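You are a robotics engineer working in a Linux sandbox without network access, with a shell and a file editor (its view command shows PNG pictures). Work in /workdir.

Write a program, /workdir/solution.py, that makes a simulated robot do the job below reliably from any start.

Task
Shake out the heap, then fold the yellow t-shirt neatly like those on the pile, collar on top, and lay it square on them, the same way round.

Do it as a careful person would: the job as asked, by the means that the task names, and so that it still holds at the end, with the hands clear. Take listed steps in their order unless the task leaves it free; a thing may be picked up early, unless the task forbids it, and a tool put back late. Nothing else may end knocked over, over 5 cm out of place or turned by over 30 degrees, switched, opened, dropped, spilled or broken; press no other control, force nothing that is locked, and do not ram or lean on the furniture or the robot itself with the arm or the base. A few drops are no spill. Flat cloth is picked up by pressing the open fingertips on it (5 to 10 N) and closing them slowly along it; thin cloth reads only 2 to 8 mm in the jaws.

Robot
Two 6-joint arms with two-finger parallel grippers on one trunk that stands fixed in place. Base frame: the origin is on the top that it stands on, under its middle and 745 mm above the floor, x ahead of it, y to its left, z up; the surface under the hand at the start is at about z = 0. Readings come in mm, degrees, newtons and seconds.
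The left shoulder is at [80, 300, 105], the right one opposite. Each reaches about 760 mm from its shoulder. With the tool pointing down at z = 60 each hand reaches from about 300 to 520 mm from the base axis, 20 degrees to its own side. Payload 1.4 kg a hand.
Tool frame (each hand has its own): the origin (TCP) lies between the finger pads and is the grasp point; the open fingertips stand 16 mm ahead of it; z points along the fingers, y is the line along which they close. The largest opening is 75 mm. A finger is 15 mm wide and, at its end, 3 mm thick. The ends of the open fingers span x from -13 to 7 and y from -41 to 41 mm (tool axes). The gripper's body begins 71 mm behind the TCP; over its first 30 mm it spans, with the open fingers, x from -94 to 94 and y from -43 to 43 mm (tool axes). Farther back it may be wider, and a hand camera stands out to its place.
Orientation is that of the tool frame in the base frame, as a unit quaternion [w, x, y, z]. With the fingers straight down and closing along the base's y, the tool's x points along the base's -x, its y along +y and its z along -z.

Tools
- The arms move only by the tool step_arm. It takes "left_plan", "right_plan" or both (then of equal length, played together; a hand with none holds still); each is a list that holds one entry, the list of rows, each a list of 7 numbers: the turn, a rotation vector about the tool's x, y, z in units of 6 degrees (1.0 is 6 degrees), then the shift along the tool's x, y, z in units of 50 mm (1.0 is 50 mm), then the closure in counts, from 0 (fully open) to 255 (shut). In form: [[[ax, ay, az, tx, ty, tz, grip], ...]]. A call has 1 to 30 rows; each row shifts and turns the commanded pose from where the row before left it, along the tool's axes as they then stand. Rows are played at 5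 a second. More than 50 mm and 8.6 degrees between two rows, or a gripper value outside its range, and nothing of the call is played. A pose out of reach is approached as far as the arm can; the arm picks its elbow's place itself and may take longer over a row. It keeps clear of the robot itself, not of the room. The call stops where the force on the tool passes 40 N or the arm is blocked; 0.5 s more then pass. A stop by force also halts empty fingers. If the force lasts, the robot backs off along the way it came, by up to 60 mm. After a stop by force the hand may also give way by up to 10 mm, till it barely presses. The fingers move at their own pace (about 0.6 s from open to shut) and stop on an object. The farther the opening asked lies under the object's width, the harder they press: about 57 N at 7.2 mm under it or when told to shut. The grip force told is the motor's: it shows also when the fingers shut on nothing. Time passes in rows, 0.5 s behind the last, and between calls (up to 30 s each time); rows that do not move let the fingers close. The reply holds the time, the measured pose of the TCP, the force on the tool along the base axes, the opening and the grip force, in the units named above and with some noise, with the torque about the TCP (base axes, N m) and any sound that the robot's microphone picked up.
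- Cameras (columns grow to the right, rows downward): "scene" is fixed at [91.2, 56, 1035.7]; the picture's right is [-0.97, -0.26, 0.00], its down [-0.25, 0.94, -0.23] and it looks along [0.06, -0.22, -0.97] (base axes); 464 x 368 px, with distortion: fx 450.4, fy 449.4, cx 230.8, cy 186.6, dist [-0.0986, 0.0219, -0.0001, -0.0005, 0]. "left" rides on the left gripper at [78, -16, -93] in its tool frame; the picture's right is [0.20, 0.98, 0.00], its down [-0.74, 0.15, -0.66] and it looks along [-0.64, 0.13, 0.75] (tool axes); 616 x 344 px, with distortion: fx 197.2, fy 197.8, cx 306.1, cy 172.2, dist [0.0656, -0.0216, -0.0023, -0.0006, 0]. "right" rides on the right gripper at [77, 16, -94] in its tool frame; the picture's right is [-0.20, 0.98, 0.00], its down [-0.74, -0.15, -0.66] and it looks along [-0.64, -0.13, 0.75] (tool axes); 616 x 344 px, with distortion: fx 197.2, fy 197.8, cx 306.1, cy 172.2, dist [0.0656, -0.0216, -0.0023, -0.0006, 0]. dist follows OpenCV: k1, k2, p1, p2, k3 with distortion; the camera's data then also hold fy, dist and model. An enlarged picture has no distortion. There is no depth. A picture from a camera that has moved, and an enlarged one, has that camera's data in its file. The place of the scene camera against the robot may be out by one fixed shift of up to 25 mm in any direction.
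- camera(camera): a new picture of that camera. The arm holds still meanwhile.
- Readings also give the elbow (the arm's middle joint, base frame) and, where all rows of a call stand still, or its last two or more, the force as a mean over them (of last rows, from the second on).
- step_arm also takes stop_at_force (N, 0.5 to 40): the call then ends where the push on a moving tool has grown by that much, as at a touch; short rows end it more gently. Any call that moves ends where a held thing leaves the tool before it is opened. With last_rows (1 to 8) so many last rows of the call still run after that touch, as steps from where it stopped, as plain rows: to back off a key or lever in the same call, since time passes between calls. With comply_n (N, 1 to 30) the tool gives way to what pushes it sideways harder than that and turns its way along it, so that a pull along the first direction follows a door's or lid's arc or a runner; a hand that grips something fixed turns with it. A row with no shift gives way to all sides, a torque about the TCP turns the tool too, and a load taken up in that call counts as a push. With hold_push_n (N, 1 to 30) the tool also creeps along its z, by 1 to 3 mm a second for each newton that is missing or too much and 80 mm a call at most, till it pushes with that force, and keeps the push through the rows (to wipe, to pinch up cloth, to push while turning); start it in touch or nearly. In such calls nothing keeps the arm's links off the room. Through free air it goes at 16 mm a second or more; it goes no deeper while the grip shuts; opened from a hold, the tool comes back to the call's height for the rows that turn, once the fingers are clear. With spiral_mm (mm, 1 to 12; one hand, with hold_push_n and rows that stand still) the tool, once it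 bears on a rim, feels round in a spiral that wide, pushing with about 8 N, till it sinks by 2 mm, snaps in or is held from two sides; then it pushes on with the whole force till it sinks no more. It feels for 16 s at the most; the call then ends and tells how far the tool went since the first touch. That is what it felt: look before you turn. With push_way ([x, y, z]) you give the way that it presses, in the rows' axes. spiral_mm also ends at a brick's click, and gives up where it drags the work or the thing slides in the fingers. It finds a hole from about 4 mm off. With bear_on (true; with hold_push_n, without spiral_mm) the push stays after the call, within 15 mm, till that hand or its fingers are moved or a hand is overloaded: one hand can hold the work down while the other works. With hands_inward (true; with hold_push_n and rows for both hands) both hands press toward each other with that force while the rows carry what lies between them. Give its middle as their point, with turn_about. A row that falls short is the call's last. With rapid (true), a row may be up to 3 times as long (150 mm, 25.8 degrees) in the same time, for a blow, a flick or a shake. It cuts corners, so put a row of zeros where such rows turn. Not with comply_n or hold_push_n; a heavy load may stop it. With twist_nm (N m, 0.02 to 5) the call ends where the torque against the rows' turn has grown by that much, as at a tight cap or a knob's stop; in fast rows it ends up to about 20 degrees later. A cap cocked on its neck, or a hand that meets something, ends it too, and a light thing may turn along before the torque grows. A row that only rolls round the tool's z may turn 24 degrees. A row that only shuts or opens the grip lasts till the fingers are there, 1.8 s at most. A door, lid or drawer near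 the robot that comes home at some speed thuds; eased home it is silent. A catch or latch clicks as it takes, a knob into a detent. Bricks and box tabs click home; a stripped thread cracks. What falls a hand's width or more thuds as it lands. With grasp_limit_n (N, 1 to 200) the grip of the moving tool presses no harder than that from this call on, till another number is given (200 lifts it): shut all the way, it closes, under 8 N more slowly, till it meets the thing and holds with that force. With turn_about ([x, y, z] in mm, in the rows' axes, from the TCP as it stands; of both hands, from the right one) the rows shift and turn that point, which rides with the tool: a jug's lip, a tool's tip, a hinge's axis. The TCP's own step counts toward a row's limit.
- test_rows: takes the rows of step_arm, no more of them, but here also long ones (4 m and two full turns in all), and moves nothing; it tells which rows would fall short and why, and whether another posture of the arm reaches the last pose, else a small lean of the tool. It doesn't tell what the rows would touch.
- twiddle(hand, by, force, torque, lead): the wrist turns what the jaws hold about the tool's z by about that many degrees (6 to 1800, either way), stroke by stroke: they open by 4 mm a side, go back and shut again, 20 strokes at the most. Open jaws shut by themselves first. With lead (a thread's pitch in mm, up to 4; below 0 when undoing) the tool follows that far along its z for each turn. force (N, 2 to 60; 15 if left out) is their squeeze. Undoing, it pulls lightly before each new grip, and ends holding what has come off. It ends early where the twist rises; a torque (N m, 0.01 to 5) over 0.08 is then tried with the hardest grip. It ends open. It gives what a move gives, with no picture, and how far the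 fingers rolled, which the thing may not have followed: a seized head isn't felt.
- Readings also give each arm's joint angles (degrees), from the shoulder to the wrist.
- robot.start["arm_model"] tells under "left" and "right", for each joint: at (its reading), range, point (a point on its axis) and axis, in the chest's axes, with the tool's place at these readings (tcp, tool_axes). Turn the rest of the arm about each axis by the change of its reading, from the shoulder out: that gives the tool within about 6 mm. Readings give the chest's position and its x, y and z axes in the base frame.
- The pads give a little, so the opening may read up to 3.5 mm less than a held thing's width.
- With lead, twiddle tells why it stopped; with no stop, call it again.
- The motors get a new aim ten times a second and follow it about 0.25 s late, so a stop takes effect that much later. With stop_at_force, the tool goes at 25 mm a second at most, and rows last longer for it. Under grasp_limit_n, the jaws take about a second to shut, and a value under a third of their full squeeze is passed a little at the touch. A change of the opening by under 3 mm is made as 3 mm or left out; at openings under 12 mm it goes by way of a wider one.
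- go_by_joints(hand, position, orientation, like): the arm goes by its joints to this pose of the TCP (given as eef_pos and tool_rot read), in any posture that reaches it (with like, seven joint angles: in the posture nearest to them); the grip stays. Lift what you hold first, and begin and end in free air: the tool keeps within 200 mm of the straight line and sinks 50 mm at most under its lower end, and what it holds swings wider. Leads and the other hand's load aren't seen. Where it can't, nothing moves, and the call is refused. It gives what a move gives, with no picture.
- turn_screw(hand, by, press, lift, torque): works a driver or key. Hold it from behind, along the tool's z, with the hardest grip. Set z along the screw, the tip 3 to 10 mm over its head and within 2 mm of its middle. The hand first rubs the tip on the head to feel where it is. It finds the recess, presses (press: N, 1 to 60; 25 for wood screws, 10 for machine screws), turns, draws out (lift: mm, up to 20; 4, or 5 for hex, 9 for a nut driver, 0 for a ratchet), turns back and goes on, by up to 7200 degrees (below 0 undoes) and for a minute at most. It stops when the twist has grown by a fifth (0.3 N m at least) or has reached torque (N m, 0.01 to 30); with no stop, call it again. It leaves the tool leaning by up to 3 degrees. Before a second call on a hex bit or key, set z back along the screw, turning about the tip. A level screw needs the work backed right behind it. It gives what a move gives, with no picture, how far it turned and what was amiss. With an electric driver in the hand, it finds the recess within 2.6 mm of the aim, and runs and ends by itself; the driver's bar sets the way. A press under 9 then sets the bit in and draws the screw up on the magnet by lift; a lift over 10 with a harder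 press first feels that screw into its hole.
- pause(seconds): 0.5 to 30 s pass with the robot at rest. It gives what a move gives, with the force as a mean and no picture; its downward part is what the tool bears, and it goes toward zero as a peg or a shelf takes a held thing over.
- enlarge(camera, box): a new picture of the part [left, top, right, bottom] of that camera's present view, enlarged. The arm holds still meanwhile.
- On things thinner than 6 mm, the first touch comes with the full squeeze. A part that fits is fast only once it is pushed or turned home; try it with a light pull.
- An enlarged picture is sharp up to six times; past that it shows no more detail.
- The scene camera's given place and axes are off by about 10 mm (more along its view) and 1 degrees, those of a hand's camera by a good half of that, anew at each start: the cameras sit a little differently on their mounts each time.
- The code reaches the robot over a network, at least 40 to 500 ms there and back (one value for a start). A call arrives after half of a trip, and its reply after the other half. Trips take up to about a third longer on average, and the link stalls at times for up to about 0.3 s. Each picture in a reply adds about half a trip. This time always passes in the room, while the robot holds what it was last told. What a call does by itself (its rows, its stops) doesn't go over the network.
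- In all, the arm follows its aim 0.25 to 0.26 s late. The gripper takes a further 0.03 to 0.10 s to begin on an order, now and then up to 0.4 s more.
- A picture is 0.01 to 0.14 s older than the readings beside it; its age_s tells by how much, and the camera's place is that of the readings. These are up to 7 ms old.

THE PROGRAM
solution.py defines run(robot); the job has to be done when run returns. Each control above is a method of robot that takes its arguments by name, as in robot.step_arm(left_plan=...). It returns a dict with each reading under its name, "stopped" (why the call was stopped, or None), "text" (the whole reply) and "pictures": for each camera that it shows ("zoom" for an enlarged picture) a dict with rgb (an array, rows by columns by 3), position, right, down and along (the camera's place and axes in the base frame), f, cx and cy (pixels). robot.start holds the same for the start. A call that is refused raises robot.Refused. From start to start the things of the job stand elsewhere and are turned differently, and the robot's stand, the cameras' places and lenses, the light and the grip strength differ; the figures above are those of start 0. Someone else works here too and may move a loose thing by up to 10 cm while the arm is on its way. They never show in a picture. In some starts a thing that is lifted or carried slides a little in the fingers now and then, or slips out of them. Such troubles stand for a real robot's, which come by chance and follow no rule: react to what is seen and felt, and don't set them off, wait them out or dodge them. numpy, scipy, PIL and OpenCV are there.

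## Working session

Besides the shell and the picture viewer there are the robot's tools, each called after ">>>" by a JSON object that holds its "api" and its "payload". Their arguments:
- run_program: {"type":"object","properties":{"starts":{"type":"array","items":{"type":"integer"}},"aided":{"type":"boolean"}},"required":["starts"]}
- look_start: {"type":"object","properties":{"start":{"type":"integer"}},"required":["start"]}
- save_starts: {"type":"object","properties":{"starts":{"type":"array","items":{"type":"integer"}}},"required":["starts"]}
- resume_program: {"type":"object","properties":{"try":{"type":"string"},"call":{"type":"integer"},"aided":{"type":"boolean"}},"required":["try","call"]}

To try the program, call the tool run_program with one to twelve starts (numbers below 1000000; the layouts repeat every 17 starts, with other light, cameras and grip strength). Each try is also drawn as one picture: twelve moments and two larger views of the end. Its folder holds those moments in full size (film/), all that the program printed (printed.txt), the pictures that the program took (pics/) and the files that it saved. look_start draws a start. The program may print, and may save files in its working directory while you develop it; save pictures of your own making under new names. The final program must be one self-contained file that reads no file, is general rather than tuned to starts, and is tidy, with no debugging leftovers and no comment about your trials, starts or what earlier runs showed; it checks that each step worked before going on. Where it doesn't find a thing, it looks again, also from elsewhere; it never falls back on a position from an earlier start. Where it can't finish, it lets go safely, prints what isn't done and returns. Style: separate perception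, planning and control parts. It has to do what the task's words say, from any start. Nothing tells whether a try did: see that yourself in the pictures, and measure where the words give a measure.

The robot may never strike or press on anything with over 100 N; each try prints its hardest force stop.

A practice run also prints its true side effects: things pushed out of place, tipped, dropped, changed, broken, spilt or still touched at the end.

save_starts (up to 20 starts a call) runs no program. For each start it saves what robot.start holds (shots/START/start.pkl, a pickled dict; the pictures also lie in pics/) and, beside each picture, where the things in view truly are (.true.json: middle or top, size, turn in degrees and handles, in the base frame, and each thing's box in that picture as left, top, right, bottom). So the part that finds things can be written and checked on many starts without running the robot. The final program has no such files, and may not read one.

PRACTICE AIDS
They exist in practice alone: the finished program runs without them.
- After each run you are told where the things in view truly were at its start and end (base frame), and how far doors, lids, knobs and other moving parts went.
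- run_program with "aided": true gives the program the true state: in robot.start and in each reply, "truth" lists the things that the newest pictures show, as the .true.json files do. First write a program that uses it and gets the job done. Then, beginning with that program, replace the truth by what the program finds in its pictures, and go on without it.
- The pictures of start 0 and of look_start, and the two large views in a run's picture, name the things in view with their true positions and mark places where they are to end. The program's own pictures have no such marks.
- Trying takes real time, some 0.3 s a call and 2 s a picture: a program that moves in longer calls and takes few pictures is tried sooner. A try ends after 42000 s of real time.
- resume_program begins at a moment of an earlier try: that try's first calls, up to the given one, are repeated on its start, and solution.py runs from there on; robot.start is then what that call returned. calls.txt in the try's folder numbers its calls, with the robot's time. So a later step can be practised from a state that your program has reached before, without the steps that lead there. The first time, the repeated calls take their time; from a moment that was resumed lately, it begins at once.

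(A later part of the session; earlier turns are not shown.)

```bash
cd /workdir; cat src/a_head.py src/j_job.py
```

```text
"""Shake out a heaped t-shirt, fold it, and lay it on the pile of folded shirts.

Lengths are in mm and angles in degrees, in the robot's base frame.
"""
import contextlib
import itertools
import re
from typing import NamedTuple

import cv2
import numpy as np
from scipy import ndimage
from scipy.optimize import least_squares
from scipy.spatial.distance import cdist
from scipy.spatial.transform import Rotation

SIDE = {"left": 1.0, "right": -1.0}
OTHER = {"left": "right", "right": "left"}
V = {}  # DEV


class Setback(Exception):
    """A step did not have the effect that it should have had."""


class NoWay(Setback):
    """A step was not begun, because the arms cannot make it."""


class Missed(Setback):
    """The fingers came up empty, and the cloth lies as before."""


class Slipped(Setback):
    """Cloth has left the fingers that held it."""


class Untidy(Setback):
    """The cloth has not taken the shape that a fold should give it."""


class Bumped(Setback):
    """A move was stopped by force."""


def unit(v):
    v = np.asarray(v, float)
    return v / max(np.linalg.norm(v), 1e-9)


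def direction(angle):
    return np.array([np.cos(np.radians(angle)), np.sin(np.radians(angle))])


def bearing(v):
    return float(np.degrees(np.arctan2(v[1], v[0])))


def wrap(angle, period=360.0):
    return (angle + period / 2) % period - period / 2


def turned(points, angle):
    c, s = direction(angle)
    return np.asarray(points, float) @ np.array([[c, s], [-s, c]])
from h_moves import *
# =============================================================================
# The job
# =============================================================================

PACKET_TOP = PILE_TOP + 28.0
SURVEY_FIT, FLAT_FIT, FOLDED_FIT = 0.8, 0.62, 0.45
EDGE_TOLERANCE, SIZE_TOLERANCE, ATTEMPTS = 33.0, 38.0, 2


class Job:
    def __init__(self, robot):
        self.station = Station(robot)
        self.handler = Handler(self.station)
        self.arms, self.cell = self.station.arms, self.station.cell
        self.cloth = self.shape = self.frame = self.fit = None
        self.pile_hand = self.home = self.pile = None
        self.top, self.surveys, self.first_side = (pink, PILE_TOP), [9, 7], 0.0

    def prepare(self):
        self.pile_hand, glimpsed = self.station.spot_pile()
        self.cell.open_side = SIDE[self.pile_hand]
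        area, centre = patch_in(self.station.view_from_above(self.pile_hand, glimpsed), *self.top)
        place = centre if area else glimpsed
        self.station.robot.note('pile at', glimpsed, area, centre)  # DEV
        self.station.calibrate(place)
        self.pile = self.find_pile(place)

    def locate(self, shape, guess, shift=80, turn=25):
        """Looks at the shirt, which should have this shape, and tells how well it has."""
        self.cloth, self.shape = self.station.look(15.0 if shape is FOLDED else 4.0), shape
        self.frame, self.fit = match(self.cloth, shape, guess, shift, turn)
        self.station.robot.show(None, self.cloth.rgb, [], [self.cloth.outline, self.frame.place(shape)])  # DEV
        self.station.robot.note('located', self.station.robot.name, self.frame.origin, round(self.frame.heading, 1), round(self.fit, 2), self.cloth.area)  # DEV
        return self.fit

    def stage(self, number, name):  # DEV
        self.station.robot.stage, self.station.robot.name, self.station.robot.probing = number, name, bool(number)  # DEV
# DEV
    @staticmethod
    def check(fine, trouble):
        if not fine:
            raise Untidy(trouble)

    def insist(self, step, *arguments):
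        """Takes a step; where the fingers miss the cloth, looks again and repeats it."""
        for _ in range(3):
            try:
                return step(*arguments)
            except Missed as trouble:
                self.station.robot.note('Missed', trouble)  # DEV
                if self.frame:
                    self.locate(self.shape, self.frame, 110, 15)
        return step(*arguments)

    def hang_by_tips(self, skirt, askew):
        self.cloth, self.frame = self.station.look(), None
        self.station.robot.show('heap', self.cloth.rgb, [grip.point for grip in tip_grips(self.cloth, skirt, askew)[0].values()])  # DEV
        self.handler.shake_out(tip_grips(self.cloth, skirt, askew), self.cloth, BY_CUFFS)
        return self.locate(pattern(end=295), Frame([480, 45 * self.cell.open_side], 180))

    def hang_by_hem(self):
        self.handler.shake_out([hem_grips(self.cloth, self.frame, slack) for slack in ((9, -27), (54, -63))], self.cloth, BY_HEM)
        return self.locate(pattern(), Frame([170, 0], BY_HEM.slant * self.cell.open_side))

    def hang_by_flank(self):
        side, hands = self.cell.open_side, (self.pile_hand, OTHER[self.pile_hand])
        self.handler.shake_out([dict(zip(hands, flank_grips(self.cloth, self.frame, side)))], self.cloth, BY_FLANK)
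        self.locate(SKIRT, Frame([340, 120 * side], -90 * side))

    def survey(self):
        if self.surveys and match(self.cloth, SKIRT, self.frame, 0, 0)[1] > SURVEY_FIT:
            self.station.survey(self.cloth, self.frame, self.surveys.pop(0))
            self.locate(self.shape, self.frame, 30, 5)

    def spread_out(self):
        """Shakes the shirt out by its tips until its hem shows, and then by the hem until all of it lies flat.

        The hands cannot turn the folded shirt right round, so the way that the pile faces decides which face has to be up now.
        """
        askew, face_up = False, abs(self.pile.heading) < 90
        flips = V.get('flips', 0)  # DEV
        for _ in range(10):
            if _ >= V.get('hangs', 10): break  # DEV
            skirt = self.frame and find_skirt(self.cloth, self.frame)
            try:
                if skirt:
                    self.shape, self.frame = SKIRT, skirt
                    self.survey()
                    self.stage('1', 'hem')  # DEV
                    with contextlib.suppress(NoWay, Missed):
                        if self.insist(self.hang_by_hem) > FLAT_FIT and abs(self.frame.heading) < 12:
                            if flips: flips -= 1; self.stage('', 'flank'); self.insist(self.hang_by_flank); continue  # DEV
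                            if (self.cloth.flower is not None) == face_up:
                                return self.survey()
                            self.stage('', 'flank')  # DEV
                            self.insist(self.hang_by_flank)
                        continue
                self.stage('', 'cuff')  # DEV
                self.insist(self.hang_by_tips, skirt, askew)
                askew = True
            except Slipped:
                self.station.robot.note('Slipped')  # DEV
                self.frame, askew = None, False
        raise Setback("the shirt does not come to lie flat")

    def hang_by_side(self, folded):
        """Lays the shirt out face down, hanging from the line of its first fold, or from that fold if it is there."""
        side, hands = self.cell.open_side, (self.pile_hand, OTHER[self.pile_hand])
        if folded:
            self.handler.shake_out([fold_edge_grips(self.cloth, self.frame, -side, slack) for slack in (18, 36)], self.cloth, BY_FOLD)
        else:
            self.handler.shake_out([dict(zip(hands, fold_line_grips(self.cloth, self.frame, side, inset)))
                                    for inset in (15, 24, 35, 50)], self.cloth, BY_FOLD_LINE)
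        return self.locate(without_corner(pattern([-side]), side), Frame([316, 192 * side], (BY_FOLD.slant - 90) * side))

    def turn_over(self):
        self.stage('2', 'sidehang')  # DEV
        for number in range(4):
            self.check(self.insist(self.hang_by_side, number > 0) > FOLDED_FIT, "the shirt did not land flat when it was turned over")
            self.stage(f'2{"abcd"[number]}', 'rehang')  # DEV
            if number < V.get('rehang', 0): continue  # DEV
            if lies_spread(self.cloth, self.frame, self.cell.open_side) and 292 < self.frame.place([CROSS_FOLD, 0])[0] < 336:
                return

    def fold_side(self, side, shape):
        """Folds in what sticks out on one side, with both hands at once if they can, and looks for the shape that gives."""
        moves = side_fold(self.cloth, self.frame, side)
        if not moves:
            return
        try:
            self.handler.carry([moves], self.cloth, 40.0, gently=True)
        except NoWay:
            self.station.robot.note('one by one')  # DEV
            for move in moves:
                self.handler.carry([[move]], self.cloth, 40.0, gently=True)
        self.locate(shape, self.frame, 20, 5)

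    def fold_sides(self):
        """Folds both sides over the back; a shirt that lies face up is turned over with the first of them."""
        side = self.first_side = self.cell.open_side * (1 if self.cloth.flower is None else -1)
        if self.cloth.flower is None:
            self.stage('2', 'side')  # DEV
            self.insist(self.fold_side, side, without_fold(side))
        else:
            self.turn_over()
        self.stage('3', 'side')  # DEV
        self.insist(self.fold_side, -side, STRIP)
        self.stage('', 'tuck')  # DEV
        for loose in (side, -side):
            with contextlib.suppress(NoWay, Missed):
                self.insist(self.fold_side, loose, STRIP)
        self.check(self.fit > FOLDED_FIT, "the sides are not folded in straight")

    def fold_across(self):
        self.handler.carry(cross_folds(self.cloth, self.frame, self.first_side), self.cloth)
        self.check(self.locate(FOLDED, self.frame, 40, 10) > FOLDED_FIT, "the hem did not come to lie on the shoulders")
        self.station.robot.note('packet', np.ptp(self.frame.local(self.cloth.outline), axis=0))  # DEV

    def see_top(self, place):
        colour, z = self.top
        return self.station.look_at_pile(self.pile_hand, place, colour, z - 6)

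    def find_pile(self, place):
        """The frame of the pile that stands near a place."""
        for _ in range(3):
            top = self.see_top(place)
            if np.linalg.norm(top.centre - place) < 30:
                break
            place = top.centre
        pile, fit = folded_frame(top, self.pile)
        self.station.robot.show('pile', top.rgb, [top.flower], [top.outline, pile.place(PILED)])  # DEV
        self.station.robot.note('pile', pile.place(FOLDED_MIDDLE), round(pile.heading, 1), round(fit, 2), top.area, pile.local(top.flower), self.station.robot.things())  # DEV
        return pile

    def way_onto(self, pile):
        """Moves by which the hands can lay the shirt on a pile that stands there, or None."""
        self.cell.pile = pile
        options = (stacking(self.cloth, self.frame, self.first_side, pile, hold) for hold in HOLDS)
        options = (stacking(self.cloth, self.frame, self.first_side, pile, hold) for hold in HOLDS if hold not in V.get('skip', ()))  # DEV
        return next((moves for moves in options if any(carries(self.cell, self.arms.now, moves, 45.0))), None)

    def off_home(self):
        """How far the pile stands from where it belongs."""
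        return np.linalg.norm(self.pile.place(FOLDED_MIDDLE) - self.home.place(FOLDED_MIDDLE)) if self.home else 0.0

    def slide_pile(self, goal):
        self.cell.pile = None
        path, self.pile = dragging(self.cell, self.pile_hand, self.pile, goal), goal
        self.pile = self.find_pile(self.handler.drag(self.pile_hand, path))

    def fetch_pile(self):
        """Slides the pile to where both hands reach it."""
        self.pile = self.find_pile(self.pile.place(FOLDED_MIDDLE))
        self.home = self.home or self.pile
        for goal in itertools.islice(filter(self.way_onto, pile_places(self.cloth, self.frame, self.pile)), 3):
            self.station.robot.note('goal', goal.place(FOLDED_MIDDLE), goal.heading)  # DEV
            self.slide_pile(goal)
            if self.way_onto(self.pile):
                return
        raise NoWay("there is no place where both hands reach the pile")

    def lay_on(self):
        self.check(self.fit > FOLDED_FIT, "the folded shirt has come apart")
        moves = self.way_onto(self.pile)
        if not moves:
            raise NoWay("the hands cannot take the shirt to the pile")
        self.handler.carry([moves], self.cloth)
        self.top = (yellow, PACKET_TOP)

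    def inspect(self):
        """Whether the shirt lies face up and square on the pile."""
        top = self.see_top(self.pile.place(FOLDED_MIDDLE))
        self.station.robot.show('top', top.rgb, [], [top.outline, self.pile.place(PILED)])  # DEV
        self.station.robot.note('margins', margins(top, self.pile), top.flower is not None and self.pile.local(top.flower), self.station.robot.things())  # DEV
        self.station.robot.close_ups(self)  # DEV
        beyond = margins(top, self.pile)
        return top.flower is not None and abs(beyond).max() < EDGE_TOLERANCE and abs(beyond[:2] + beyond[2:]).max() < SIZE_TOLERANCE

    def return_pile(self):
        """Pushes the board back to its place stroke by stroke, and looks after each where the top shirt has got to."""
        self.cell.pile = None
        outline = self.pile.local(self.see_top(self.pile.place(FOLDED_MIDDLE)).outline[::8])
        for _ in range(9):
            if self.off_home() < 22:
                break
            try:
                *push, guess = pushing(self.cell, (self.pile_hand, OTHER[self.pile_hand]),
                                       push_strokes(self.pile, waypoint(self.pile, self.home)))
            except NoWay:
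                self.station.robot.trace()  # DEV
                break
            self.handler.push(*push)
            self.pile = guess
            top = self.see_top(guess.place(FOLDED_MIDDLE))
            seen, fit = match(top, outline, Frame(top.centre, guess.heading, outline.mean(0)), 20, 30)
            if fit > FLAT_FIT or np.linalg.norm(top.centre - guess.place(outline.mean(0))) > 90:
                self.pile = seen
            self.station.robot.show('back', top.rgb, [], [top.outline, self.pile.place(outline)])  # DEV
            self.station.robot.note('back', guess.place(FOLDED_MIDDLE), round(guess.heading), '->', self.pile.place(FOLDED_MIDDLE), round(self.pile.heading), round(fit, 2), self.station.robot.things())  # DEV
        self.station.robot.close_ups(self, 'home')  # DEV
        if self.off_home() > 40 or abs(wrap(self.pile.heading - self.home.heading)) > 25:
            raise Setback("the pile is not quite back in its place")

    def attempt(self):
        self.spread_out()
        self.fold_sides()
        self.stage('4', 'half')  # DEV
        self.insist(self.fold_across)
        self.fetch_pile()
        self.stage('5', 'half')  # DEV
        self.insist(self.lay_on)
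        self.check(self.inspect(), "the shirt does not lie square on the pile")

    def clear_pile(self):
        """Draws the yellow shirt off the pile."""
        self.cell.pile, self.top, place = self.pile, (yellow, PILE_TOP), self.pile.place(FOLDED_MIDDLE)
        for _ in range(6):
            cloth = self.see_top(place)
            self.station.robot.show('clear', cloth.rgb, [], [cloth.outline, self.pile.place(PILED)])  # DEV
            options = clearing(cloth, self.pile, self.cell.open_side)
            if not options:
                break
            with contextlib.suppress(Missed):
                self.handler.carry(options, cloth)
        self.top = (pink, PILE_TOP)
        self.pile = self.find_pile(place)

    def start_over(self):
        """Leaves the shirt on the table, and the pile out of the way."""
        self.handler.put_down()
        self.frame = None
        self.stage('', 'over')  # DEV
        if self.off_home() > 40:
            self.clear_pile()
            self.slide_pile(self.home)
        self.cell.pile = None

    def do(self):
        self.prepare()
        for attempts_left in reversed(range(ATTEMPTS)):
            try:
                return self.attempt()
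            except Setback as trouble:
                self.station.robot.note('Setback', trouble)  # DEV
                self.station.robot.trace()  # DEV
                if V.get('once'): raise  # DEV
                if not attempts_left:
                    raise
                print(f"Starting over: {trouble}.")
            self.start_over()

    def tidy_up(self):
        self.handler.put_down()
        if V.get('stay'): return  # DEV
        if self.off_home() > 22:
            self.return_pile()


def run(robot):
    job, troubles = Job(robot), []
    robot.job(job)  # DEV
    for part in (job.do, job.tidy_up, job.station.withdraw):
        try:
            part()
        except (Setback, robot.Refused) as trouble:
            robot.trace()  # DEV
            troubles.append(str(trouble))
    print(f"Not done: {'; '.join(troubles)}." if troubles else "The shirt lies folded on the pile.")
```

```bash
cd /workdir; sed -n 1,330p src/i_plans.py
```

```text
from c_reach import *
from g_shirt import *
# =============================================================================
# Planning: grips, and the courses along which the cloth is carried
# =============================================================================
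# A move is (grip, course); a course lists the fingertips' x, y and z and how far the cloth has been turned.

CORNER_INSET, OVERHANG, STROKE_ROOM, RELEASE_LEAN, TAUT, HEADWAY = 21.0, 15.0, 25.0, 45.0, 13.0, 35.0
# Ways to hold the folded shirt, best first: the hands' span, and how far the hand may turn on the side that was folded first
# and on the other. A hand that pinches aslant shifts the two halves against each other.
HOLDS = ((120, 9, 9), (120, 9, 18), (128, 9, 9), (128, 9, 18), (120, 9, 27), (135, 9, 9), (128, 18, 18), (135, 18, 18), (135, 27, 27),
         (150, 45, 45))
# Row by row as the fingers shut, the shares that are left of a grip's opening, sweep and roll.
CLOSING = np.array([(1, 1, 1), (0.85, 0.6, 0.4), (0.62, 0.35, 0.2), (0.4, 0.15, 0.05), (0.18, 0.03, 0), (0, 0.01, 0), (0, 0, 0)])
ARC = np.array([(0.08, 0.3), (0.3, 0.62), (0.5, 0.7), (0.7, 0.6), (0.92, 0.22), (1.0, 0.0)])


class Bite(NamedTuple):
    """How far in an edge is gripped, how far the hand dips for it, and the least that its layers read in the jaws."""
    depth: float
    dip: float
    gap: float


HEM, FLANK, PACKET = Bite(26, 1.5, 1.7), Bite(22, 2.0, 1.3), Bite(37, 8.5, 4.5)
DOUBLE_HEM, DOUBLE_FLANK = Bite(34, 6.0, 2.9), Bite(30, 4.5, 2.9)


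class Grip:
    """A pinch whose fingertips come down on both sides of `point` and meet there."""
    sweep, dip, roll, skid, gap = 0.0, 0.0, 0.0, 0.0, EMPTY_GAP

    def __init__(self, point, outward, opening=42.0, slack=(-45, 45), z=0.0):
        self.point, self.outward, self.opening, self.slack, self.z = np.asarray(point, float), unit(outward), opening, slack, z

    def spins(self, hand):
        heading = bearing(self.point - foot(hand))
        return [heading + wrap(bearing(self.outward) + quarter - heading) for quarter in (90, -90)]

    def sense(self, spin):
        return np.sign(direction(spin + 90) @ self.outward)

    def choices(self, cell, hand, spin):
        sense = self.sense(spin)
        return cell.choices(hand, at_height(self.point, self.z), spin, self.slack, [-sense * (self.dip + self.roll)],
                            stroke=(sense * self.sweep, sense * self.roll))

    def widening(self, closed):
        """How much farther the fingers must open to pass the edge when the pinch ends in this pose."""
        return obliquity(closed[3] - bearing(self.outward) - 90) if self.sweep else 1.0

    def width(self, closed):
        return min(self.opening * self.widening(closed), OPEN)

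    def closing(self, closed, more_dip=0.0):
        """The poses from where the open fingers come down to where they are shut."""
        sense, sweep = self.sense(closed[3]), self.sweep * self.widening(closed)
        cants = (self.dip + more_dip + self.roll * (1 - CLOSING[:, 2:])) / self.widening(closed)
        poses = stroked(np.tile(closed, (len(CLOSING), 1)), sense * sweep * CLOSING[:, 1:2], sense * (self.dip + self.roll - cants))
        poses[:, :2] -= self.skid * (closed[4:] @ direction(closed[3])) * direction(closed[3])
        return poses + sweep * np.radians(cants[0]) * CLOSING[:, :1] * UP


class Scoop(Grip):
    """A grip that takes all layers at an edge: one finger holds them down, the other sweeps in along the table.

    The hand dips towards the sweeping finger, and rolls farther that way as friction bends the wrist back.
    """
    roll, run_up = 6.0, 11.0

    def __init__(self, edge, outward, bite, slack=(-36, 36)):
        super().__init__(edge - bite.depth * unit(outward), outward, bite.depth + self.run_up, slack)
        self.sweep, self.dip, self.gap = self.opening / 2, bite.dip, bite.gap


class SlantScoop(Scoop):
    """A scoop that meets its edge aslant, and so must allow for the mm that the fingertips skid for each degree of tilt."""
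    run_up, skid = 17.0, 0.25


def by_hand(grips):
    return dict(zip(SIDE, sorted(grips, key=lambda grip: -grip.point[1])))


def tip_grips(cloth, skirt, askew):
    """Pairs of grips at the tips of the outline, the likeliest to be the cuffs first.

    On a heap those are the outermost sharp tips, other than the collar, which juts out most boldly. A shirt that was held
    `askew`, by a cuff and the opposite corner of the hem, lies with its other cuff farthest ahead.
    """
    tips = cloth.tips(45)
    if len(tips) < 2:
        raise Setback("the shirt shows no tips to hold it by")
    sharp = np.array([point for point, _, _ in tips[:max(sum(share < 0.345 for _, _, share in tips), 2)]])
    doubt = 40 * (np.linalg.norm(sharp - (cloth.tips(70) or tips)[0][0], axis=1) < 70)
    wanted = sharp[[(sharp[:, 1] - doubt).argmax(), (sharp[:, 1] + doubt).argmin()]]
    if skirt:
        wanted = skirt.place(CUFF * [[1, 1], [1, -1]])
    elif askew:
        far = max((point for point, _, _ in tips), key=lambda point: point[0])
        wanted = [far, max(wanted, key=lambda point: np.linalg.norm(point - far))]
    pairs = [pair for pair in itertools.combinations(tips, 2) if np.linalg.norm(pair[0][0] - pair[1][0]) > 120]
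    pairs.sort(key=lambda pair: cdist(wanted, [pair[0][0], pair[1][0]]).min(1).sum())
    return [by_hand(Grip(point - 11 * outward, outward) for point, outward, _ in pair) for pair in pairs[:5]]


def corner_grip(cloth, frame, side, slack):
    """A grip at a corner of the hem; `slack` is how far the hand may turn towards and away from the flank."""
    corner, down, aside = frame.place([0, side * HALF_WIDTH]), frame.way([-1, 0]), frame.way([0, side])
    near = [tip for tip, _, _ in cloth.tips(25) if np.linalg.norm(tip - corner) < 28]
    corner = near[0] if near else cloth.edge(corner, unit(down + aside))
    flank = cloth.edge(corner - 22 * down, aside, 3.0)
    return Scoop(cloth.edge(flank - 12 * aside, down, 3.0), down, HEM, side * np.array(slack))


def hem_grips(cloth, frame, slack):
    return dict(zip(SIDE, (corner_grip(cloth, frame, side, slack) for side in ((1, -1) if abs(frame.heading) < 120 else (-1, 1)))))


def flank_grips(cloth, frame, side):
    """Grips at both ends of a flank: at the hem and under the sleeve."""
    outward = frame.way([0, side])
    edge = cloth.edge(frame.place([225, side * HALF_WIDTH]), outward, 4.0, 30.0)
    return corner_grip(cloth, frame, side, (45, -45)), Scoop(edge, outward, HEM, (-45, 45))


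def fold_line_grips(cloth, frame, side, inset):
    """Grips at the hem and at the shoulder, on the line along which that side is folded."""
    up = frame.way([1, 0])
    hem = cloth.edge(frame.place([0, side * HEM_FOLD]), -up, 3.0)
    shoulder = cloth.edge(frame.place([407, side * (SIDE_FOLD - 4)]), up, 3.0)
    return Scoop(hem, -up, HEM._replace(depth=21)), Grip(shoulder - inset * up, frame.way([-0.35, side]))


def fold_edge_grips(cloth, frame, side, slack):
    """Grips at both ends of a side's fold; the hands may turn by `slack`."""
    outward, hem = frame.way([0, side]), frame.local(cloth.edge(frame.place([0, side * (HEM_FOLD - 20)]), frame.way([-1, 0])))[0]
    edges = [cloth.edge(frame.place([u, side * fold_line(u)]), outward, 5.0, 30.0) for u in (hem + 13, 380)]
    return by_hand(Scoop(edge, outward, DOUBLE_FLANK, (-slack, slack)) for edge in edges)


def crosswise(frame):
    return abs(frame.heading) > 45


def fold_over(grip, target, z):
    """The move that carries a grip over the line halfway to its target."""
    share, rise = ARC.T[:, :, None]
    way = target - grip.point
    return grip, np.hstack([grip.point + share * way, rise * np.linalg.norm(way) / 2 + grip.z + share * (z - grip.z), 0 * share])


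def side_fold(cloth, frame, side):
    """The moves that fold in what lies beyond one side's fold line, at the sleeve and nearest to the hem."""
    (u, v), outward, moves = (frame.local(cloth.outline) * [1, side]).T, frame.way([0, side]), []
    beyond = v - fold_line(u)
    for upper in (True, False):
        zone = u > CROSS_FOLD + 15 if upper else u < CROSS_FOLD - 45
        overhang = beyond[zone].max(initial=0)
        if overhang > OVERHANG + 5 * (not upper):
            tip = u[zone & (beyond > overhang - min(40, 0.4 * overhang))]
            at = min((tip.min() + tip.max()) / 2, np.inf if upper else tip.min() + 22)
            edge = cloth.edge(frame.place([at, side * (fold_line(at) + overhang)]), outward)
            grip = Scoop(edge, outward, FLANK._replace(depth=np.clip(0.35 * overhang, FLANK.depth, 27)))
            held = frame.local(grip.point)
            wider, ahead = (((-3, 0), (-1, 15)) if crosswise(frame) else ((5, 0), (8, -13)))[upper]
            line = min(fold_line(at) + wider, side * held[1] - 14)
            moves.append(fold_over(grip, frame.place([held[0] + ahead, 2 * side * line - held[1]]), 13.0))
    return moves


def flanks(cloth, frame, u):
    """The v of both edges of a shirt whose sides are folded in."""
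    edges = frame.local([cloth.edge(frame.place([u, side * fold_line(u)]), frame.way([0, side])) for side in (1, -1)])
    return np.clip(abs(edges[:, 1]), fold_line(u) - 8, fold_line(u) + 14) * [1, -1]


def end_grip(frame, edge, bite, slack):
    """A grip on one side of the folded shirt's lower end; the hand may turn by `slack` to make room for the other."""
    return Scoop(edge, frame.way([-1, 0]), bite, np.sign(frame.local(edge)[1]) * np.array([27, -slack]))


def flank_grip(cloth, frame, side):
    """A grip near the hem that sweeps in aslant over the folded flank; on the robot's side the hand leans, and needs more depth."""
    outward = frame.way([0, side])
    u, inset, depth = (19, 11, 36) if outward[0] < -0.7 else (22, 0, DOUBLE_FLANK.depth)
    edge = cloth.edge(frame.place([u, side * HEM_FOLD]), outward, 4.0, 30.0) - inset * outward
    return SlantScoop(edge, frame.way([-1, side]), DOUBLE_FLANK._replace(depth=depth), side * np.array([9, -18]))


def cross_folds(cloth, frame, first):
    """Pairs of moves that lay the hem over to the shoulders and draw it taut, the best for the shirt's heading first.

    They aim towards the side that was folded `first`, since the hem springs towards the other one, whose flap lies loose.
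    """
    edges = flanks(cloth, frame, 35.0)
    places = edges - [CORNER_INSET, -CORNER_INSET]
    at_hem = [end_grip(frame, cloth.edge(frame.place([0, v]), frame.way([-1, 0])), DOUBLE_HEM, 63) for v in places]
    options = [(at_hem, 425.0, 6.0), ([flank_grip(cloth, frame, side) for side in (1, -1)], 412.0, 13.0)]
    options[1] = options[1][:2] + (V.get('aside', 13.0),)  # DEV
    for grips, hem, aside in options[::-1 if crosswise(frame) else 1]:
        held = frame.local([grip.point for grip in grips])
        yield [fold_over(grip, frame.place([hem - u, v - edges.mean() + 4 * side + first * aside]), 17.0)
               for grip, (u, v), side in zip(grips, held, (1, -1))]


def stacking(cloth, frame, first, pile, hold):
    """The moves that lift the folded shirt by its fold and lay it on the pile, its other face up."""
    span, *slacks = hold
    middle = flanks(cloth, frame, CROSS_FOLD + 45).mean()
    places = first * (span / 2 * np.array([1, -1]) + (-4 if crosswise(frame) else 4))
    fold = frame.local([cloth.edge(frame.place([CROSS_FOLD, middle + v]), frame.way([-1, 0])) for v in places])[:, 0].mean()
    held, turn = fold + PACKET.depth, wrap(pile.heading + 180 - frame.heading)
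    drop, end = LENGTH - held, held + (CROSS_FOLD - fold) / 2 - 9
    lift = [(*frame.place([held + ahead, middle]), z, 0) for ahead, z in ((8, 35), (55, 125), (80, PILE_TOP + drop + HEADWAY))]
    lay = [(*pile.place([end + ahead, 0]), PILE_TOP + z, turn)
           for ahead, z in ((drop + 30, drop + HEADWAY), (drop + 26, drop - 38), (0.63 * drop, 0.52 * drop), (50, 50), (0, 18))]
    course = np.vstack([lift, np.linspace(lift[-1], lay[0], 5)[1:-1], lay])
    spreads = np.r_[1.0, np.full(len(course) - 1, 1 + TAUT / span)]
    aside = np.pad(spreads * direction(frame.heading + course[:, 3] + 90), ((0, 2), (0, 0))).T
    return [(end_grip(frame, frame.place([fold, middle + v]), PACKET, slack), course + v * aside) for v, slack in zip(places, slacks)]


def sequence(*stages):
    return {hand: [stage[hand] for stage in stages] for hand in stages[0]}


def pinches(cell, now, grips):
    """For each way round of the hands, the poses in which they can make their grips, as (cost, poses), cheapest first."""
    ways = [[(hand, grip.choices(cell, hand, spin)) for spin in grip.spins(hand)] for hand, grip in grips.items()]
    return [cell.matches(dict(choices), now) for choices in itertools.product(*ways)]


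def approach(cell, now, poses, height=135.0):
    """Legs that bring the hands to a little above these poses."""
    for rise in (60, 40):
        up = cell.rows({**now, **poses}, {hand: [p + rise * UP] for hand, p in poses.items()}, (), 80, 20)
        legs = up and cell.route(now, {hand: up[hand][-1] for hand in poses}, height)
        if legs:
            return legs
    raise NoWay(f"no clear path for the {' and '.join(poses)} hand")


def along_course(hand, closed, end, course):
    """Poses along a course, changing evenly from the one at the pinch to the one at its end."""
    travel = np.cumsum(np.linalg.norm(np.diff(np.vstack([closed[:3], course[:, :3]]), axis=0), axis=1))
    total, poses = course[-1, 3], []
    for (*point, turn), share in zip(course[:-1], travel / travel[-1]):
        heading = bearing(point[:2] - foot(hand))
        spin = (1 - share) * (closed[3] + turn) + share * (end[3] + turn - total)
        lean = (1 - share) * turned(closed[4:], turn) + share * turned(end[4:], turn - total)
        poses.append([*point, np.clip(spin, heading - 104, heading + 104), *lean])
    return np.vstack([on_tips(poses), end])


def leaving(held, way, opening, climb):
    """The poses of a hand that has opened towards one side, has stroked on that way, climbing, and has risen."""
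    closing = tool_axes(held)[:, 1]
    ahead = np.r_[np.sign(closing[:2] @ way) * closing[:2], np.zeros(4)]
    return held + opening * (np.c_[[0.5, 0.96, 1.08]] * ahead + abs(closing[2]) / 2 * UP) + np.c_[[1 + climb / 2, 1.5 + climb, 46]] * UP


def corrected(path, grip, course, held):
    """A path that ends where the cloth belongs which is really held, rather than the grip's point."""
    miss, way = np.clip(held - grip.point, -11, 11), unit(course[0, :2] - grip.point)
    shift = np.linspace(miss, turned(miss - 2 * (miss @ way) * way, course[-1, 3]), len(path))
    return path + np.pad(shift, ((0, 0), (0, 4)))


def landings(cell, hand, grip, closed, course):
    """The choices of poses in which to let go at the end of a course: the mirror image of the pinch is best."""
    *tip, turn = course[-1]
    back = unit(grip.point - course[0, :2])
    sense, skew = grip.sense(closed[3]), round(2 * wrap(closed[3] - bearing(back) - 90, 180))
    lean = closed[4:] + (RELEASE_LEAN - closed[4:] @ back) * back
    return cell.choices(hand, np.array(tip), closed[3] + turn - skew, (min(skew, 0) - 27, max(skew, 0) + 27),
                        sense * np.array([48, 34, 18, 0, -18, -36]), turned(lean, turn), (-sense * STROKE_ROOM, 0.0))


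def carries(cell, now, moves, pace):
    """Ways to make one move, or two at once, best first, as (grips, poses at the pinch, paths, courses) by hand."""
    options = []
    for hands in itertools.permutations(SIDE, len(moves)):
        grips, courses = (dict(zip(hands, part)) for part in zip(*moves))
        for found in pinches(cell, now, grips):
            for cost, closed in found[:21:20]:
                choices = {hand: landings(cell, hand, grips[hand], closed[hand], courses[hand]) for hand in hands}
                options += [(cost + more, grips, courses, closed, end) for more, end in cell.matches(choices, now)[:1]]
    for cost, grips, courses, closed, end in sorted(options, key=lambda option: option[0])[:4]:
        keys = {hand: along_course(hand, closed[hand], end[hand], courses[hand]) for hand in grips}
        paths = cell.rows({**now, **closed}, keys, [-1], pace, 15)
        cell.last_cost = cost  # DEV
        if paths:
            yield grips, closed, paths, courses


# =============================================================================
# Planning: holding the shirt up and laying it out
# =============================================================================

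HANG_TOPS = ((565.0, 455.0), (600.0, 428.0))
LAY_SHIFTS = ((0, 0), (15, 0), (15, 15), (30, 15), (50, 25), (80, 35))


class Lay(NamedTuple):
    """How cloth that hangs `length` from the hands is laid out; y and slant count towards the pile's side."""
    length: float
    x: float
    y: float
    stroke: float
    slant: float = 0.0
    shakes: int = 0
    sweep: float = 50.0
    pace: float = 55.0
    widest: float = 0.0


BY_CUFFS = Lay(280, 220, 20, stroke=120, shakes=2, pace=70, widest=490)
BY_HEM = Lay(400, 190, 0, stroke=170, slant=5.0)
BY_FLANK = Lay(330, 200, 10, stroke=170)
BY_FOLD_LINE = Lay(222, 243, -12, stroke=150, slant=-3.0, sweep=180)
BY_FOLD = Lay(200, 248, -10, stroke=170, slant=-3.0, sweep=190)


def holding(hand, xy, z, spin, under_shelf):
    """A pose for holding cloth: the higher and farther out it is, the more the tool leans."""
    heading, radius = bearing(xy - foot(hand)), np.linalg.norm(xy - foot(hand))
    lean = np.interp(z, [0, 140, 330, 460], [np.interp(radius, [160, 280, 520, 650], [-12, 16, 16, 45]), 45, 85, 100])
    if under_shelf:
        heading = np.interp(z, [200, 400], [heading, SIDE[hand] * np.interp(xy[1] * SIDE[hand], [-50, 120], [-15, 20])])
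```

```bash
cd /workdir; sed -n 330,600p src/i_plans.py
```

```text
        heading = np.interp(z, [200, 400], [heading, SIDE[hand] * np.interp(xy[1] * SIDE[hand], [-50, 120], [-15, 20])])
    roll = np.interp(z, [100, 350], [100, 70 if under_shelf else 103])
    return on_tips([*xy, z, heading + np.clip(spin - heading, -roll, roll), *(lean * direction(heading))])


class Hang:
    """Both hands holding the cloth, their fingertips `span` apart; `top` is the x and z to which they raise it."""

    def __init__(self, cell, span, spins, top):
        self.cell, self.span, self.spins, self.top = cell, span, spins, top

    def pair(self, middle, z, turn=0.0):
        return {hand: holding(hand, middle + side * self.span / 2 * direction(90 + turn), z, self.spins[hand] + turn,
                              side != self.cell.open_side) for hand, side in SIDE.items()}

    def aside(self, widest=0.0):
        """The y of the hands' middle that keeps them from under the shelf."""
        return self.cell.open_side * max(widest / 2 - 118, self.span / 2 - 110)

    def aloft(self, x, z, widest=0.0):
        return self.pair([x, self.aside(widest)], z)

    def laying(self, now, lay):
        """Paths that shake the cloth, lower its edge to the table, and lay it out by drawing the hands back."""
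        side, (far, high) = self.cell.open_side, self.top
        shakes = [self.aloft(far + 10, z) for z in (high - 85, high + 5) * lay.shakes]
        for shaking, (more, inward) in itertools.product((shakes, []) if shakes else ([],), LAY_SHIFTS):
            x, stages = lay.x + more, []
            for ahead, z in ((620, np.clip(lay.length + 35, 400, high)), (620, lay.length + 14), (620 - lay.sweep, lay.length - 18),
                             (min(x + 200, 770 - lay.sweep - 0.85 * lay.length), 158), (x + 55, 42), (x, 4)):
                y = lay.y - inward + (ahead - x) * np.tan(np.radians(lay.slant))
                y = max(y, side * self.aside()) if z > 295 else y
                stages.append(self.pair([ahead, side * y], z, side * lay.slant))
            paths = self.cell.rows(now, sequence(*shaking, *stages), (), [120] * len(shaking) + [25, 40, 35] + [lay.pace] * 3, 24)
            if paths:
                return paths
        raise Setback("no way to lay the shirt down")


def draping(cell, now, hands):
    """Paths that lower hanging cloth over the middle of the table; a single hand draws it out towards its own side."""
    ways = [[(x, None, z), (380, None, 60)] for x, z in ((480, 255), (410, 145))] + [[(430, None, 120)]]
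    if len(hands) == 1:
        ways = [[(400, 60, top), (360, -110, top), (340, 120, 130), (340, 250, 6)] for top in (300, 220, 150)] + ways
    for way in ways:
        keys = {hand: [holding(hand, np.array([x, now[hand][1] if y is None else y * SIDE[hand]]), z, now[hand][3],
                               SIDE[hand] != cell.open_side) for x, y, z in way] for hand in hands}
        paths = cell.rows(now, keys, (), 60, 20)
        if paths:
            return paths
    raise NoWay("no way to lay the shirt down")


def lifts(cell, now, grips, widest):
    """Ways to hold the cloth up by two grips, best first, as (grips, poses at the pinch, paths, hang)."""
    between = grips["left"].point - grips["right"].point
    middle, turn = grips["left"].point - between / 2, wrap(90 - bearing(between))
    options = []
    for found in pinches(cell, now, grips):
        ranked = []
        for cost, closed in found:
            spins = {hand: np.clip(closed[hand][3] + turn, -35 * side - 85, -35 * side + 85) for hand, side in SIDE.items()}
            ranked.append((cost + sum(((spins[hand] - closed[hand][3] - turn) / 60)**2 for hand in SIDE), closed, spins))
        options += sorted(ranked, key=lambda option: option[0])[:25:8]
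    for _, closed, spins in sorted(options, key=lambda option: option[0])[:8]:
        raised = {hand: p + 55 * UP for hand, p in closed.items()}
        for top, (x, z) in itertools.product(HANG_TOPS, ((480, 255), (410, 145))):
            hang = Hang(cell, max(np.linalg.norm(between) + (-15 if widest else 10), 180), spins, top)
            places = np.linspace([*middle, 55, -turn], [x, middle[1] / 2, z, -turn / 3], 2 + int(abs(turn) / 40))[1:]
            stages = [hang.pair(place[:2], *place[2:]) for place in places]
            paths = cell.rows(closed, sequence(raised, *stages, hang.aloft(535, 330), hang.aloft(*top, widest)), (), 85, 22)
            if paths:
                yield grips, closed, paths, hang


# =============================================================================
# Planning: poses for looking and for being seen
# =============================================================================

PILE_RADIUS = 150.0


def park_pose(hand):
    return pose([450.0, 310.0 * SIDE[hand]], 120.0, 0.0, 68.0)


def showing_pose(cell, hand, tip, lean_bearing, camera, other):
    """A pose that shows the fingertips to the camera past the gripper's body, or None."""
    heading = bearing(tip[:2] - foot(hand))
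    grid = np.array([(heading + spin, heading + way, size) for spin in range(-90, 91, 30) for way in range(-160, 161, 20)
                     for size in range(30, 81, 8)])
    poses = on_tips(np.c_[np.tile(tip, (len(grid), 1)), grid[:, 0], (grid[:, 2] * direction(grid[:, 1])).T])
    sight = np.einsum("nij,i->nj", tool_axes(poses), unit(camera - tip))
    clear = np.degrees(np.arccos(-sight[:, 2])) > np.where(sight[:, 0] < -0.2, 62, 50)
    lowest = (cell.obstacle(hand, poses)[0][:, 3:8, 2] - BALL_RADII[3:8]).min(1)
    fine = clear & (lowest > tip[2] + 25) & (cell.strain(hand, poses, other) < 0.5)
    fine &= cell.strain(hand, poses - 65 * UP, other) < 0.5
    cost = grid[:, 2] / 20 + abs(grid[:, 1] - heading - lean_bearing) / 50 + abs(grid[:, 0] - heading) / 120
    return poses[fine][cost[fine].argmin()] if fine.any() else None


def camera_angles(cell, hand, poses, points):
    """For each pose, the lines from the hand's camera to the points, and how far down and aside they lie in its view."""
    sights = points - cell.obstacle(hand, poses)[0][:, None, CAMERA_BALL]
    x, y, z = np.moveaxis(sights @ tool_axes(poses), -1, 0)
    return sights, np.degrees(np.arctan2(0.2 * SIDE[hand] * y - x, z)), np.degrees(np.arctan2(abs(y), np.hypot(x, z)))


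def viewing_poses(cell, hand, point, radius, other):
    """Poses in which the hand's camera has a circle in view beyond the fingertips, the steepest view first."""
    heading = bearing(point - foot(hand))
    grid = np.reshape(np.meshgrid(range(-150, 101, 50), range(-150, 151, 50), (170, 230, 290, 350), range(-90, 91, 45),
                                  range(0, 61, 15), range(-30, 31, 15)), (6, -1)).T
    poses = np.c_[point + turned(grid[:, :2], heading), grid[:, 2], heading + grid[:, 3], turned(grid[:, 4:], heading)]
    poses = poses[cell.strain(hand, poses, other) < 0.2]
    sights, down, aside = camera_angles(cell, hand, poses, at_height(point + radius * direction(np.arange(0, 360, 45)).T, PILE_TOP))
    beyond = np.maximum.reduce([2 * (2 - down), down - 42, aside - 44, 0 * down]).max(1)
    middle = sights.mean(1)
    return poses[np.argsort(np.hypot(*middle[:, :2].T) / -middle[:, 2] + beyond / 8)][:30:3]


def survey_poses(cell, hand, now, points, outward, count):
    """A tour of poses, as unlike as can be, from which the hand's camera looks down on a corner of the shirt's edge."""
    poses = np.random.default_rng(0).uniform([130, -220, 80, -105, -45, -45], [570, 360, 190, 105, 45, 45], (8000, 6))
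    poses[:, 1] *= SIDE[hand]
    poses[:, 3] += np.degrees(np.arctan2(*(poses[:, :2] - foot(hand)).T[::-1]))
    poses = poses[cell.strain(hand, poses, cell.obstacle(OTHER[hand], now[OTHER[hand]])) == 0]
    sights, down, aside = camera_angles(cell, hand, poses, points)
    shown = (down > 2) & (down < np.where(aside > 28, 75, 35)) & (aside < 52)
    shown &= np.linalg.norm(sights, axis=-1) < -2.2 * sights[..., 2]
    worth = np.linalg.eigvalsh(np.einsum("np,pi,pj->nij", shown, outward[:, :2], outward[:, :2])) @ [1.0, 0.1]
    poses = poses[np.argsort(-worth)[:np.clip((worth > 12).sum(), 60, 300)]]
    angles = joint_angles(hand, poses[:, :3], tool_axes(poses))[0]
    apart, chosen, tour = cdist(angles, angles), [0], [0]
    while len(chosen) < count:
        chosen.append(apart[chosen].min(0).argmax())
    while len(tour) < count:
        tour.append(min(set(chosen) - set(tour), key=apart[tour[-1]].item))
    return poses[tour]


# =============================================================================
# Planning: sliding the pile
# =============================================================================

BOARD, GYRATION = np.array([270.0, 220.0]), 115.0
STAND_OFF, PUSH_CANTS, PUSH_LENGTH, PUSH_LAG = 35.0, (24.0, 17.0, 10.0), 190.0, 8.0


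def pile_places(cloth, frame, pile):
    """Places beside the folded shirt to which the pile could be slid, best first; it is turned to spare the hands some turning."""
    side = np.sign(pile.place(FOLDED_MIDDLE)[1] - cloth.centre[1])
    square = pile.heading - wrap(pile.heading, 180)
    heading = pile.heading + np.clip(square + np.clip(wrap(frame.heading + 180 - square) / 4 - 4, -20, 20) - pile.heading, -24, 24)
    corners = FOLDED_MIDDLE + BOARD / 2 * [[1, 1], [1, -1], [-1, 1], [-1, -1]]
    for turn, ahead, room in itertools.product((0, 15, -15), (0, 30, -30), (15, 50)):
        x = 390 + 25 * direction(heading)[0] + ahead
        breadth = abs(Frame([x, 0], heading + turn, FOLDED_MIDDLE).place(corners)[:, 1]).max()
        yield Frame([x, side * ((cloth.outline[:, 1] * side).max() + breadth + room)], heading + turn, FOLDED_MIDDLE)


def clearing(cloth, pile, side):
    """Moves to choose from that draw a shirt off the pile, which stands on that side; none if it lies clear of the board."""
    points = np.argwhere(cloth.inside[::15, ::15] > 14) * 15 + MAP_ORIGIN
    beyond = (abs(pile.local(points) - FOLDED_MIDDLE) - BOARD / 2).max(1)
    if not (beyond < 10).any():
        return []
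    on_top = sorted(points[beyond < -45], key=lambda point: -side * point[1])[:24:6]
    beside = points[beyond > 45][np.argsort(beyond[beyond > 45])][:24:6]
    grips = [Grip(point, (0, side), slack=(-90, 90), z=z) for part, z in ((on_top, PILE_TOP + 6), (beside, 0.0)) for point in part]
    y = np.clip(pile.place(FOLDED_MIDDLE)[1] - side * 400, -220, 220)
    return [[fold_over(grip, np.array([340, y]), 40.0)] for grip in grips]


def slide_corner(start, goal):
    """Where the pile's middle turns on its way round the front of the arm's foot."""
    ends = [frame.place(FOLDED_MIDDLE) for frame in (start, goal)]
    outer = max(ends, key=lambda point: abs(point[1]))
    return np.array([np.clip(290.0, outer[0], max(ends[0][0], ends[1][0])), outer[1]])


def gliding(cell, hand, tips, spins, cants):
    """Poses that take the fingertips through these points, one pose a row, in the easiest of several ways.

    Each way has its own list of spins, one for each point, and its own cant.
    """
    options = []
    for way, cant in zip(spins, cants):
        found = [cell.choices(hand, tip, spin, cants=[cant]) for tip, spin in zip(tips, way)]
        if all(len(poses) for poses, _ in found):
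            options.append((sum(costs[0] for _, costs in found), np.array([poses[0, 0] for poses, _ in found])))
    if not options:
        raise NoWay("no way to slide the pile")
    keys = min(options, key=lambda option: option[0])[1]
    rows = np.r_[0, np.cumsum(spacing({hand: keys}, 15.0, 5.0) + 1e-6)]
    ticks = np.r_[0.0, 0.08, 0.16, 0.28, 0.5, np.linspace(min(1, rows[-1]), rows[-1], 1 + int(rows[-1]))]
    return resample(keys, np.interp(ticks, rows, range(len(keys))))


def dragging(cell, hand, start, goal):
    """Poses that press on the pile's middle and take it from one frame to another."""
    first, corner, last = start.place(FOLDED_MIDDLE), slide_corner(start, goal), goal.place(FOLDED_MIDDLE)
    travel = np.r_[0, np.cumsum(np.linalg.norm(np.diff([first, corner, last], axis=0), axis=1) + 1e-6)]
    shares = np.linspace(0, 1, 2 + int(travel[-1] / 45))
    points = resample(np.array([first, corner, last]), np.interp(shares * travel[-1], travel, range(3)))
    spins = bearing(points.mean(0) - foot(hand)) + np.c_[-60:61:30] + (shares - 0.5) * wrap(goal.heading - start.heading)
    return gliding(cell, hand, at_height(points, PILE_TOP), spins, np.zeros(5))


def heading_after(heading, lever, shift):
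    """The board's heading once a fingertip at that lever from its middle has pushed it by `shift`."""
    for _ in range(12):
        heading += np.degrees(turned(lever, heading + 90) @ shift / 12 / (GYRATION**2 + lever @ lever))
    return heading


def passes_foot(start, goal):
    """Whether the board keeps off the plate of the arm's foot on the straight way between two frames."""
    first, last = start.place(FOLDED_MIDDLE), goal.place(FOLDED_MIDDLE)
    corners = [(96.0, y * np.sign(last[1])) for y in (200, 300, 400)]
    frames = [Frame(first + share * (last - first), start.heading + share * wrap(goal.heading - start.heading))
              for share in np.linspace(0, 0.9, 19)]
    room = [(abs(frame.local(corners)) - BOARD / 2).max(1).min() for frame in frames]
    return min(room) > min(22, room[0] - 2)


def waypoint(pile, home):
    """The frame to which the pile is pushed next: its home, or a place ahead of that on the way round the arm's foot.

    On that way the board is turned so that the edge which is pushed faces where it goes. The aim is a little short of
    home, since the hands cannot push the board back from far ahead.
    """
    here, there = pile.place(FOLDED_MIDDLE), home.place(FOLDED_MIDDLE)
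    if abs(here[1]) > abs(there[1]) - 40 or passes_foot(pile, home):
        return Frame(there - [8, 0], home.heading, FOLDED_MIDDLE)
    places = there + np.c_[30:260:10] * [1, 0]
    goals = [Frame(place, home.heading + np.clip(wrap(bearing(place - here) - 90 - home.heading, 180), -17, 17), FOLDED_MIDDLE)
             for place in places]
    return next((goal for goal in goals if passes_foot(pile, goal)), goals[-1])


def push_strokes(pile, target):
    """Pushes on the board's edge towards a frame, best first, as the fingertips' points and headings, and the frame reached."""
    way = pile.local(target.place(FOLDED_MIDDLE)) - FOLDED_MIDDLE
    nearest = 90 * round(bearing(way) / 90)
    for side, slant in itertools.product((nearest, nearest + 90 * np.sign(bearing(way) - nearest)), (25, 10)):
        inward, course = direction(side), direction(np.clip(bearing(way), side - slant, side + slant))
        length = way @ course / max(np.ceil(way @ course / PUSH_LENGTH), 1)
        if unit(way) @ course < 0.65:
            continue
        middle, turn = pile.place(FOLDED_MIDDLE + length * course), np.clip(wrap(target.heading - pile.heading), -length / 9, length / 9)
        goal, edge = Frame(middle, pile.heading + turn, FOLDED_MIDDLE), abs(BOARD @ direction(side + 90)) / 2 - 32
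        contacts = FOLDED_MIDDLE - inward * BOARD / 2 + np.c_[-edge:edge:5] * direction(side + 90)
        ends = [heading_after(pile.heading, contact - FOLDED_MIDDLE, goal.place(contact) - pile.place(contact)) for contact in contacts]
        errors = abs(np.array(ends) - goal.heading)
        for k in np.argsort(errors)[:(errors < errors.min() + 14).sum():3]:
            end = Frame(middle, ends[k], FOLDED_MIDDLE)
            stroke = np.linspace(pile.place(contacts[k]), end.place(contacts[k] + PUSH_LAG * inward), 4)
            yield (np.vstack([pile.place(contacts[k] - STAND_OFF * inward), stroke]),
                   side + np.r_[pile.heading, np.linspace(pile.heading, end.heading, 4)], end)


def pushing(cell, hands, strokes):
    """The first push that a hand can make with its fingertips ahead of its body, as (hand, poses, direction, frame reached)."""
    for (points, headings, end), cant, hand in itertools.product(strokes, PUSH_CANTS, hands):
        arm = bearing(points.mean(0) - foot(hand))
        spins = [headings - headings[2] + arm + wrap(headings[2] + quarter - arm) for quarter in (-90, 90)]
        with contextlib.suppress(NoWay):
            return hand, gliding(cell, hand, at_height(points, 0.0), spins, (cant, -cant)), direction(headings[-1]), end
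    raise NoWay("no way to push the pile")
```

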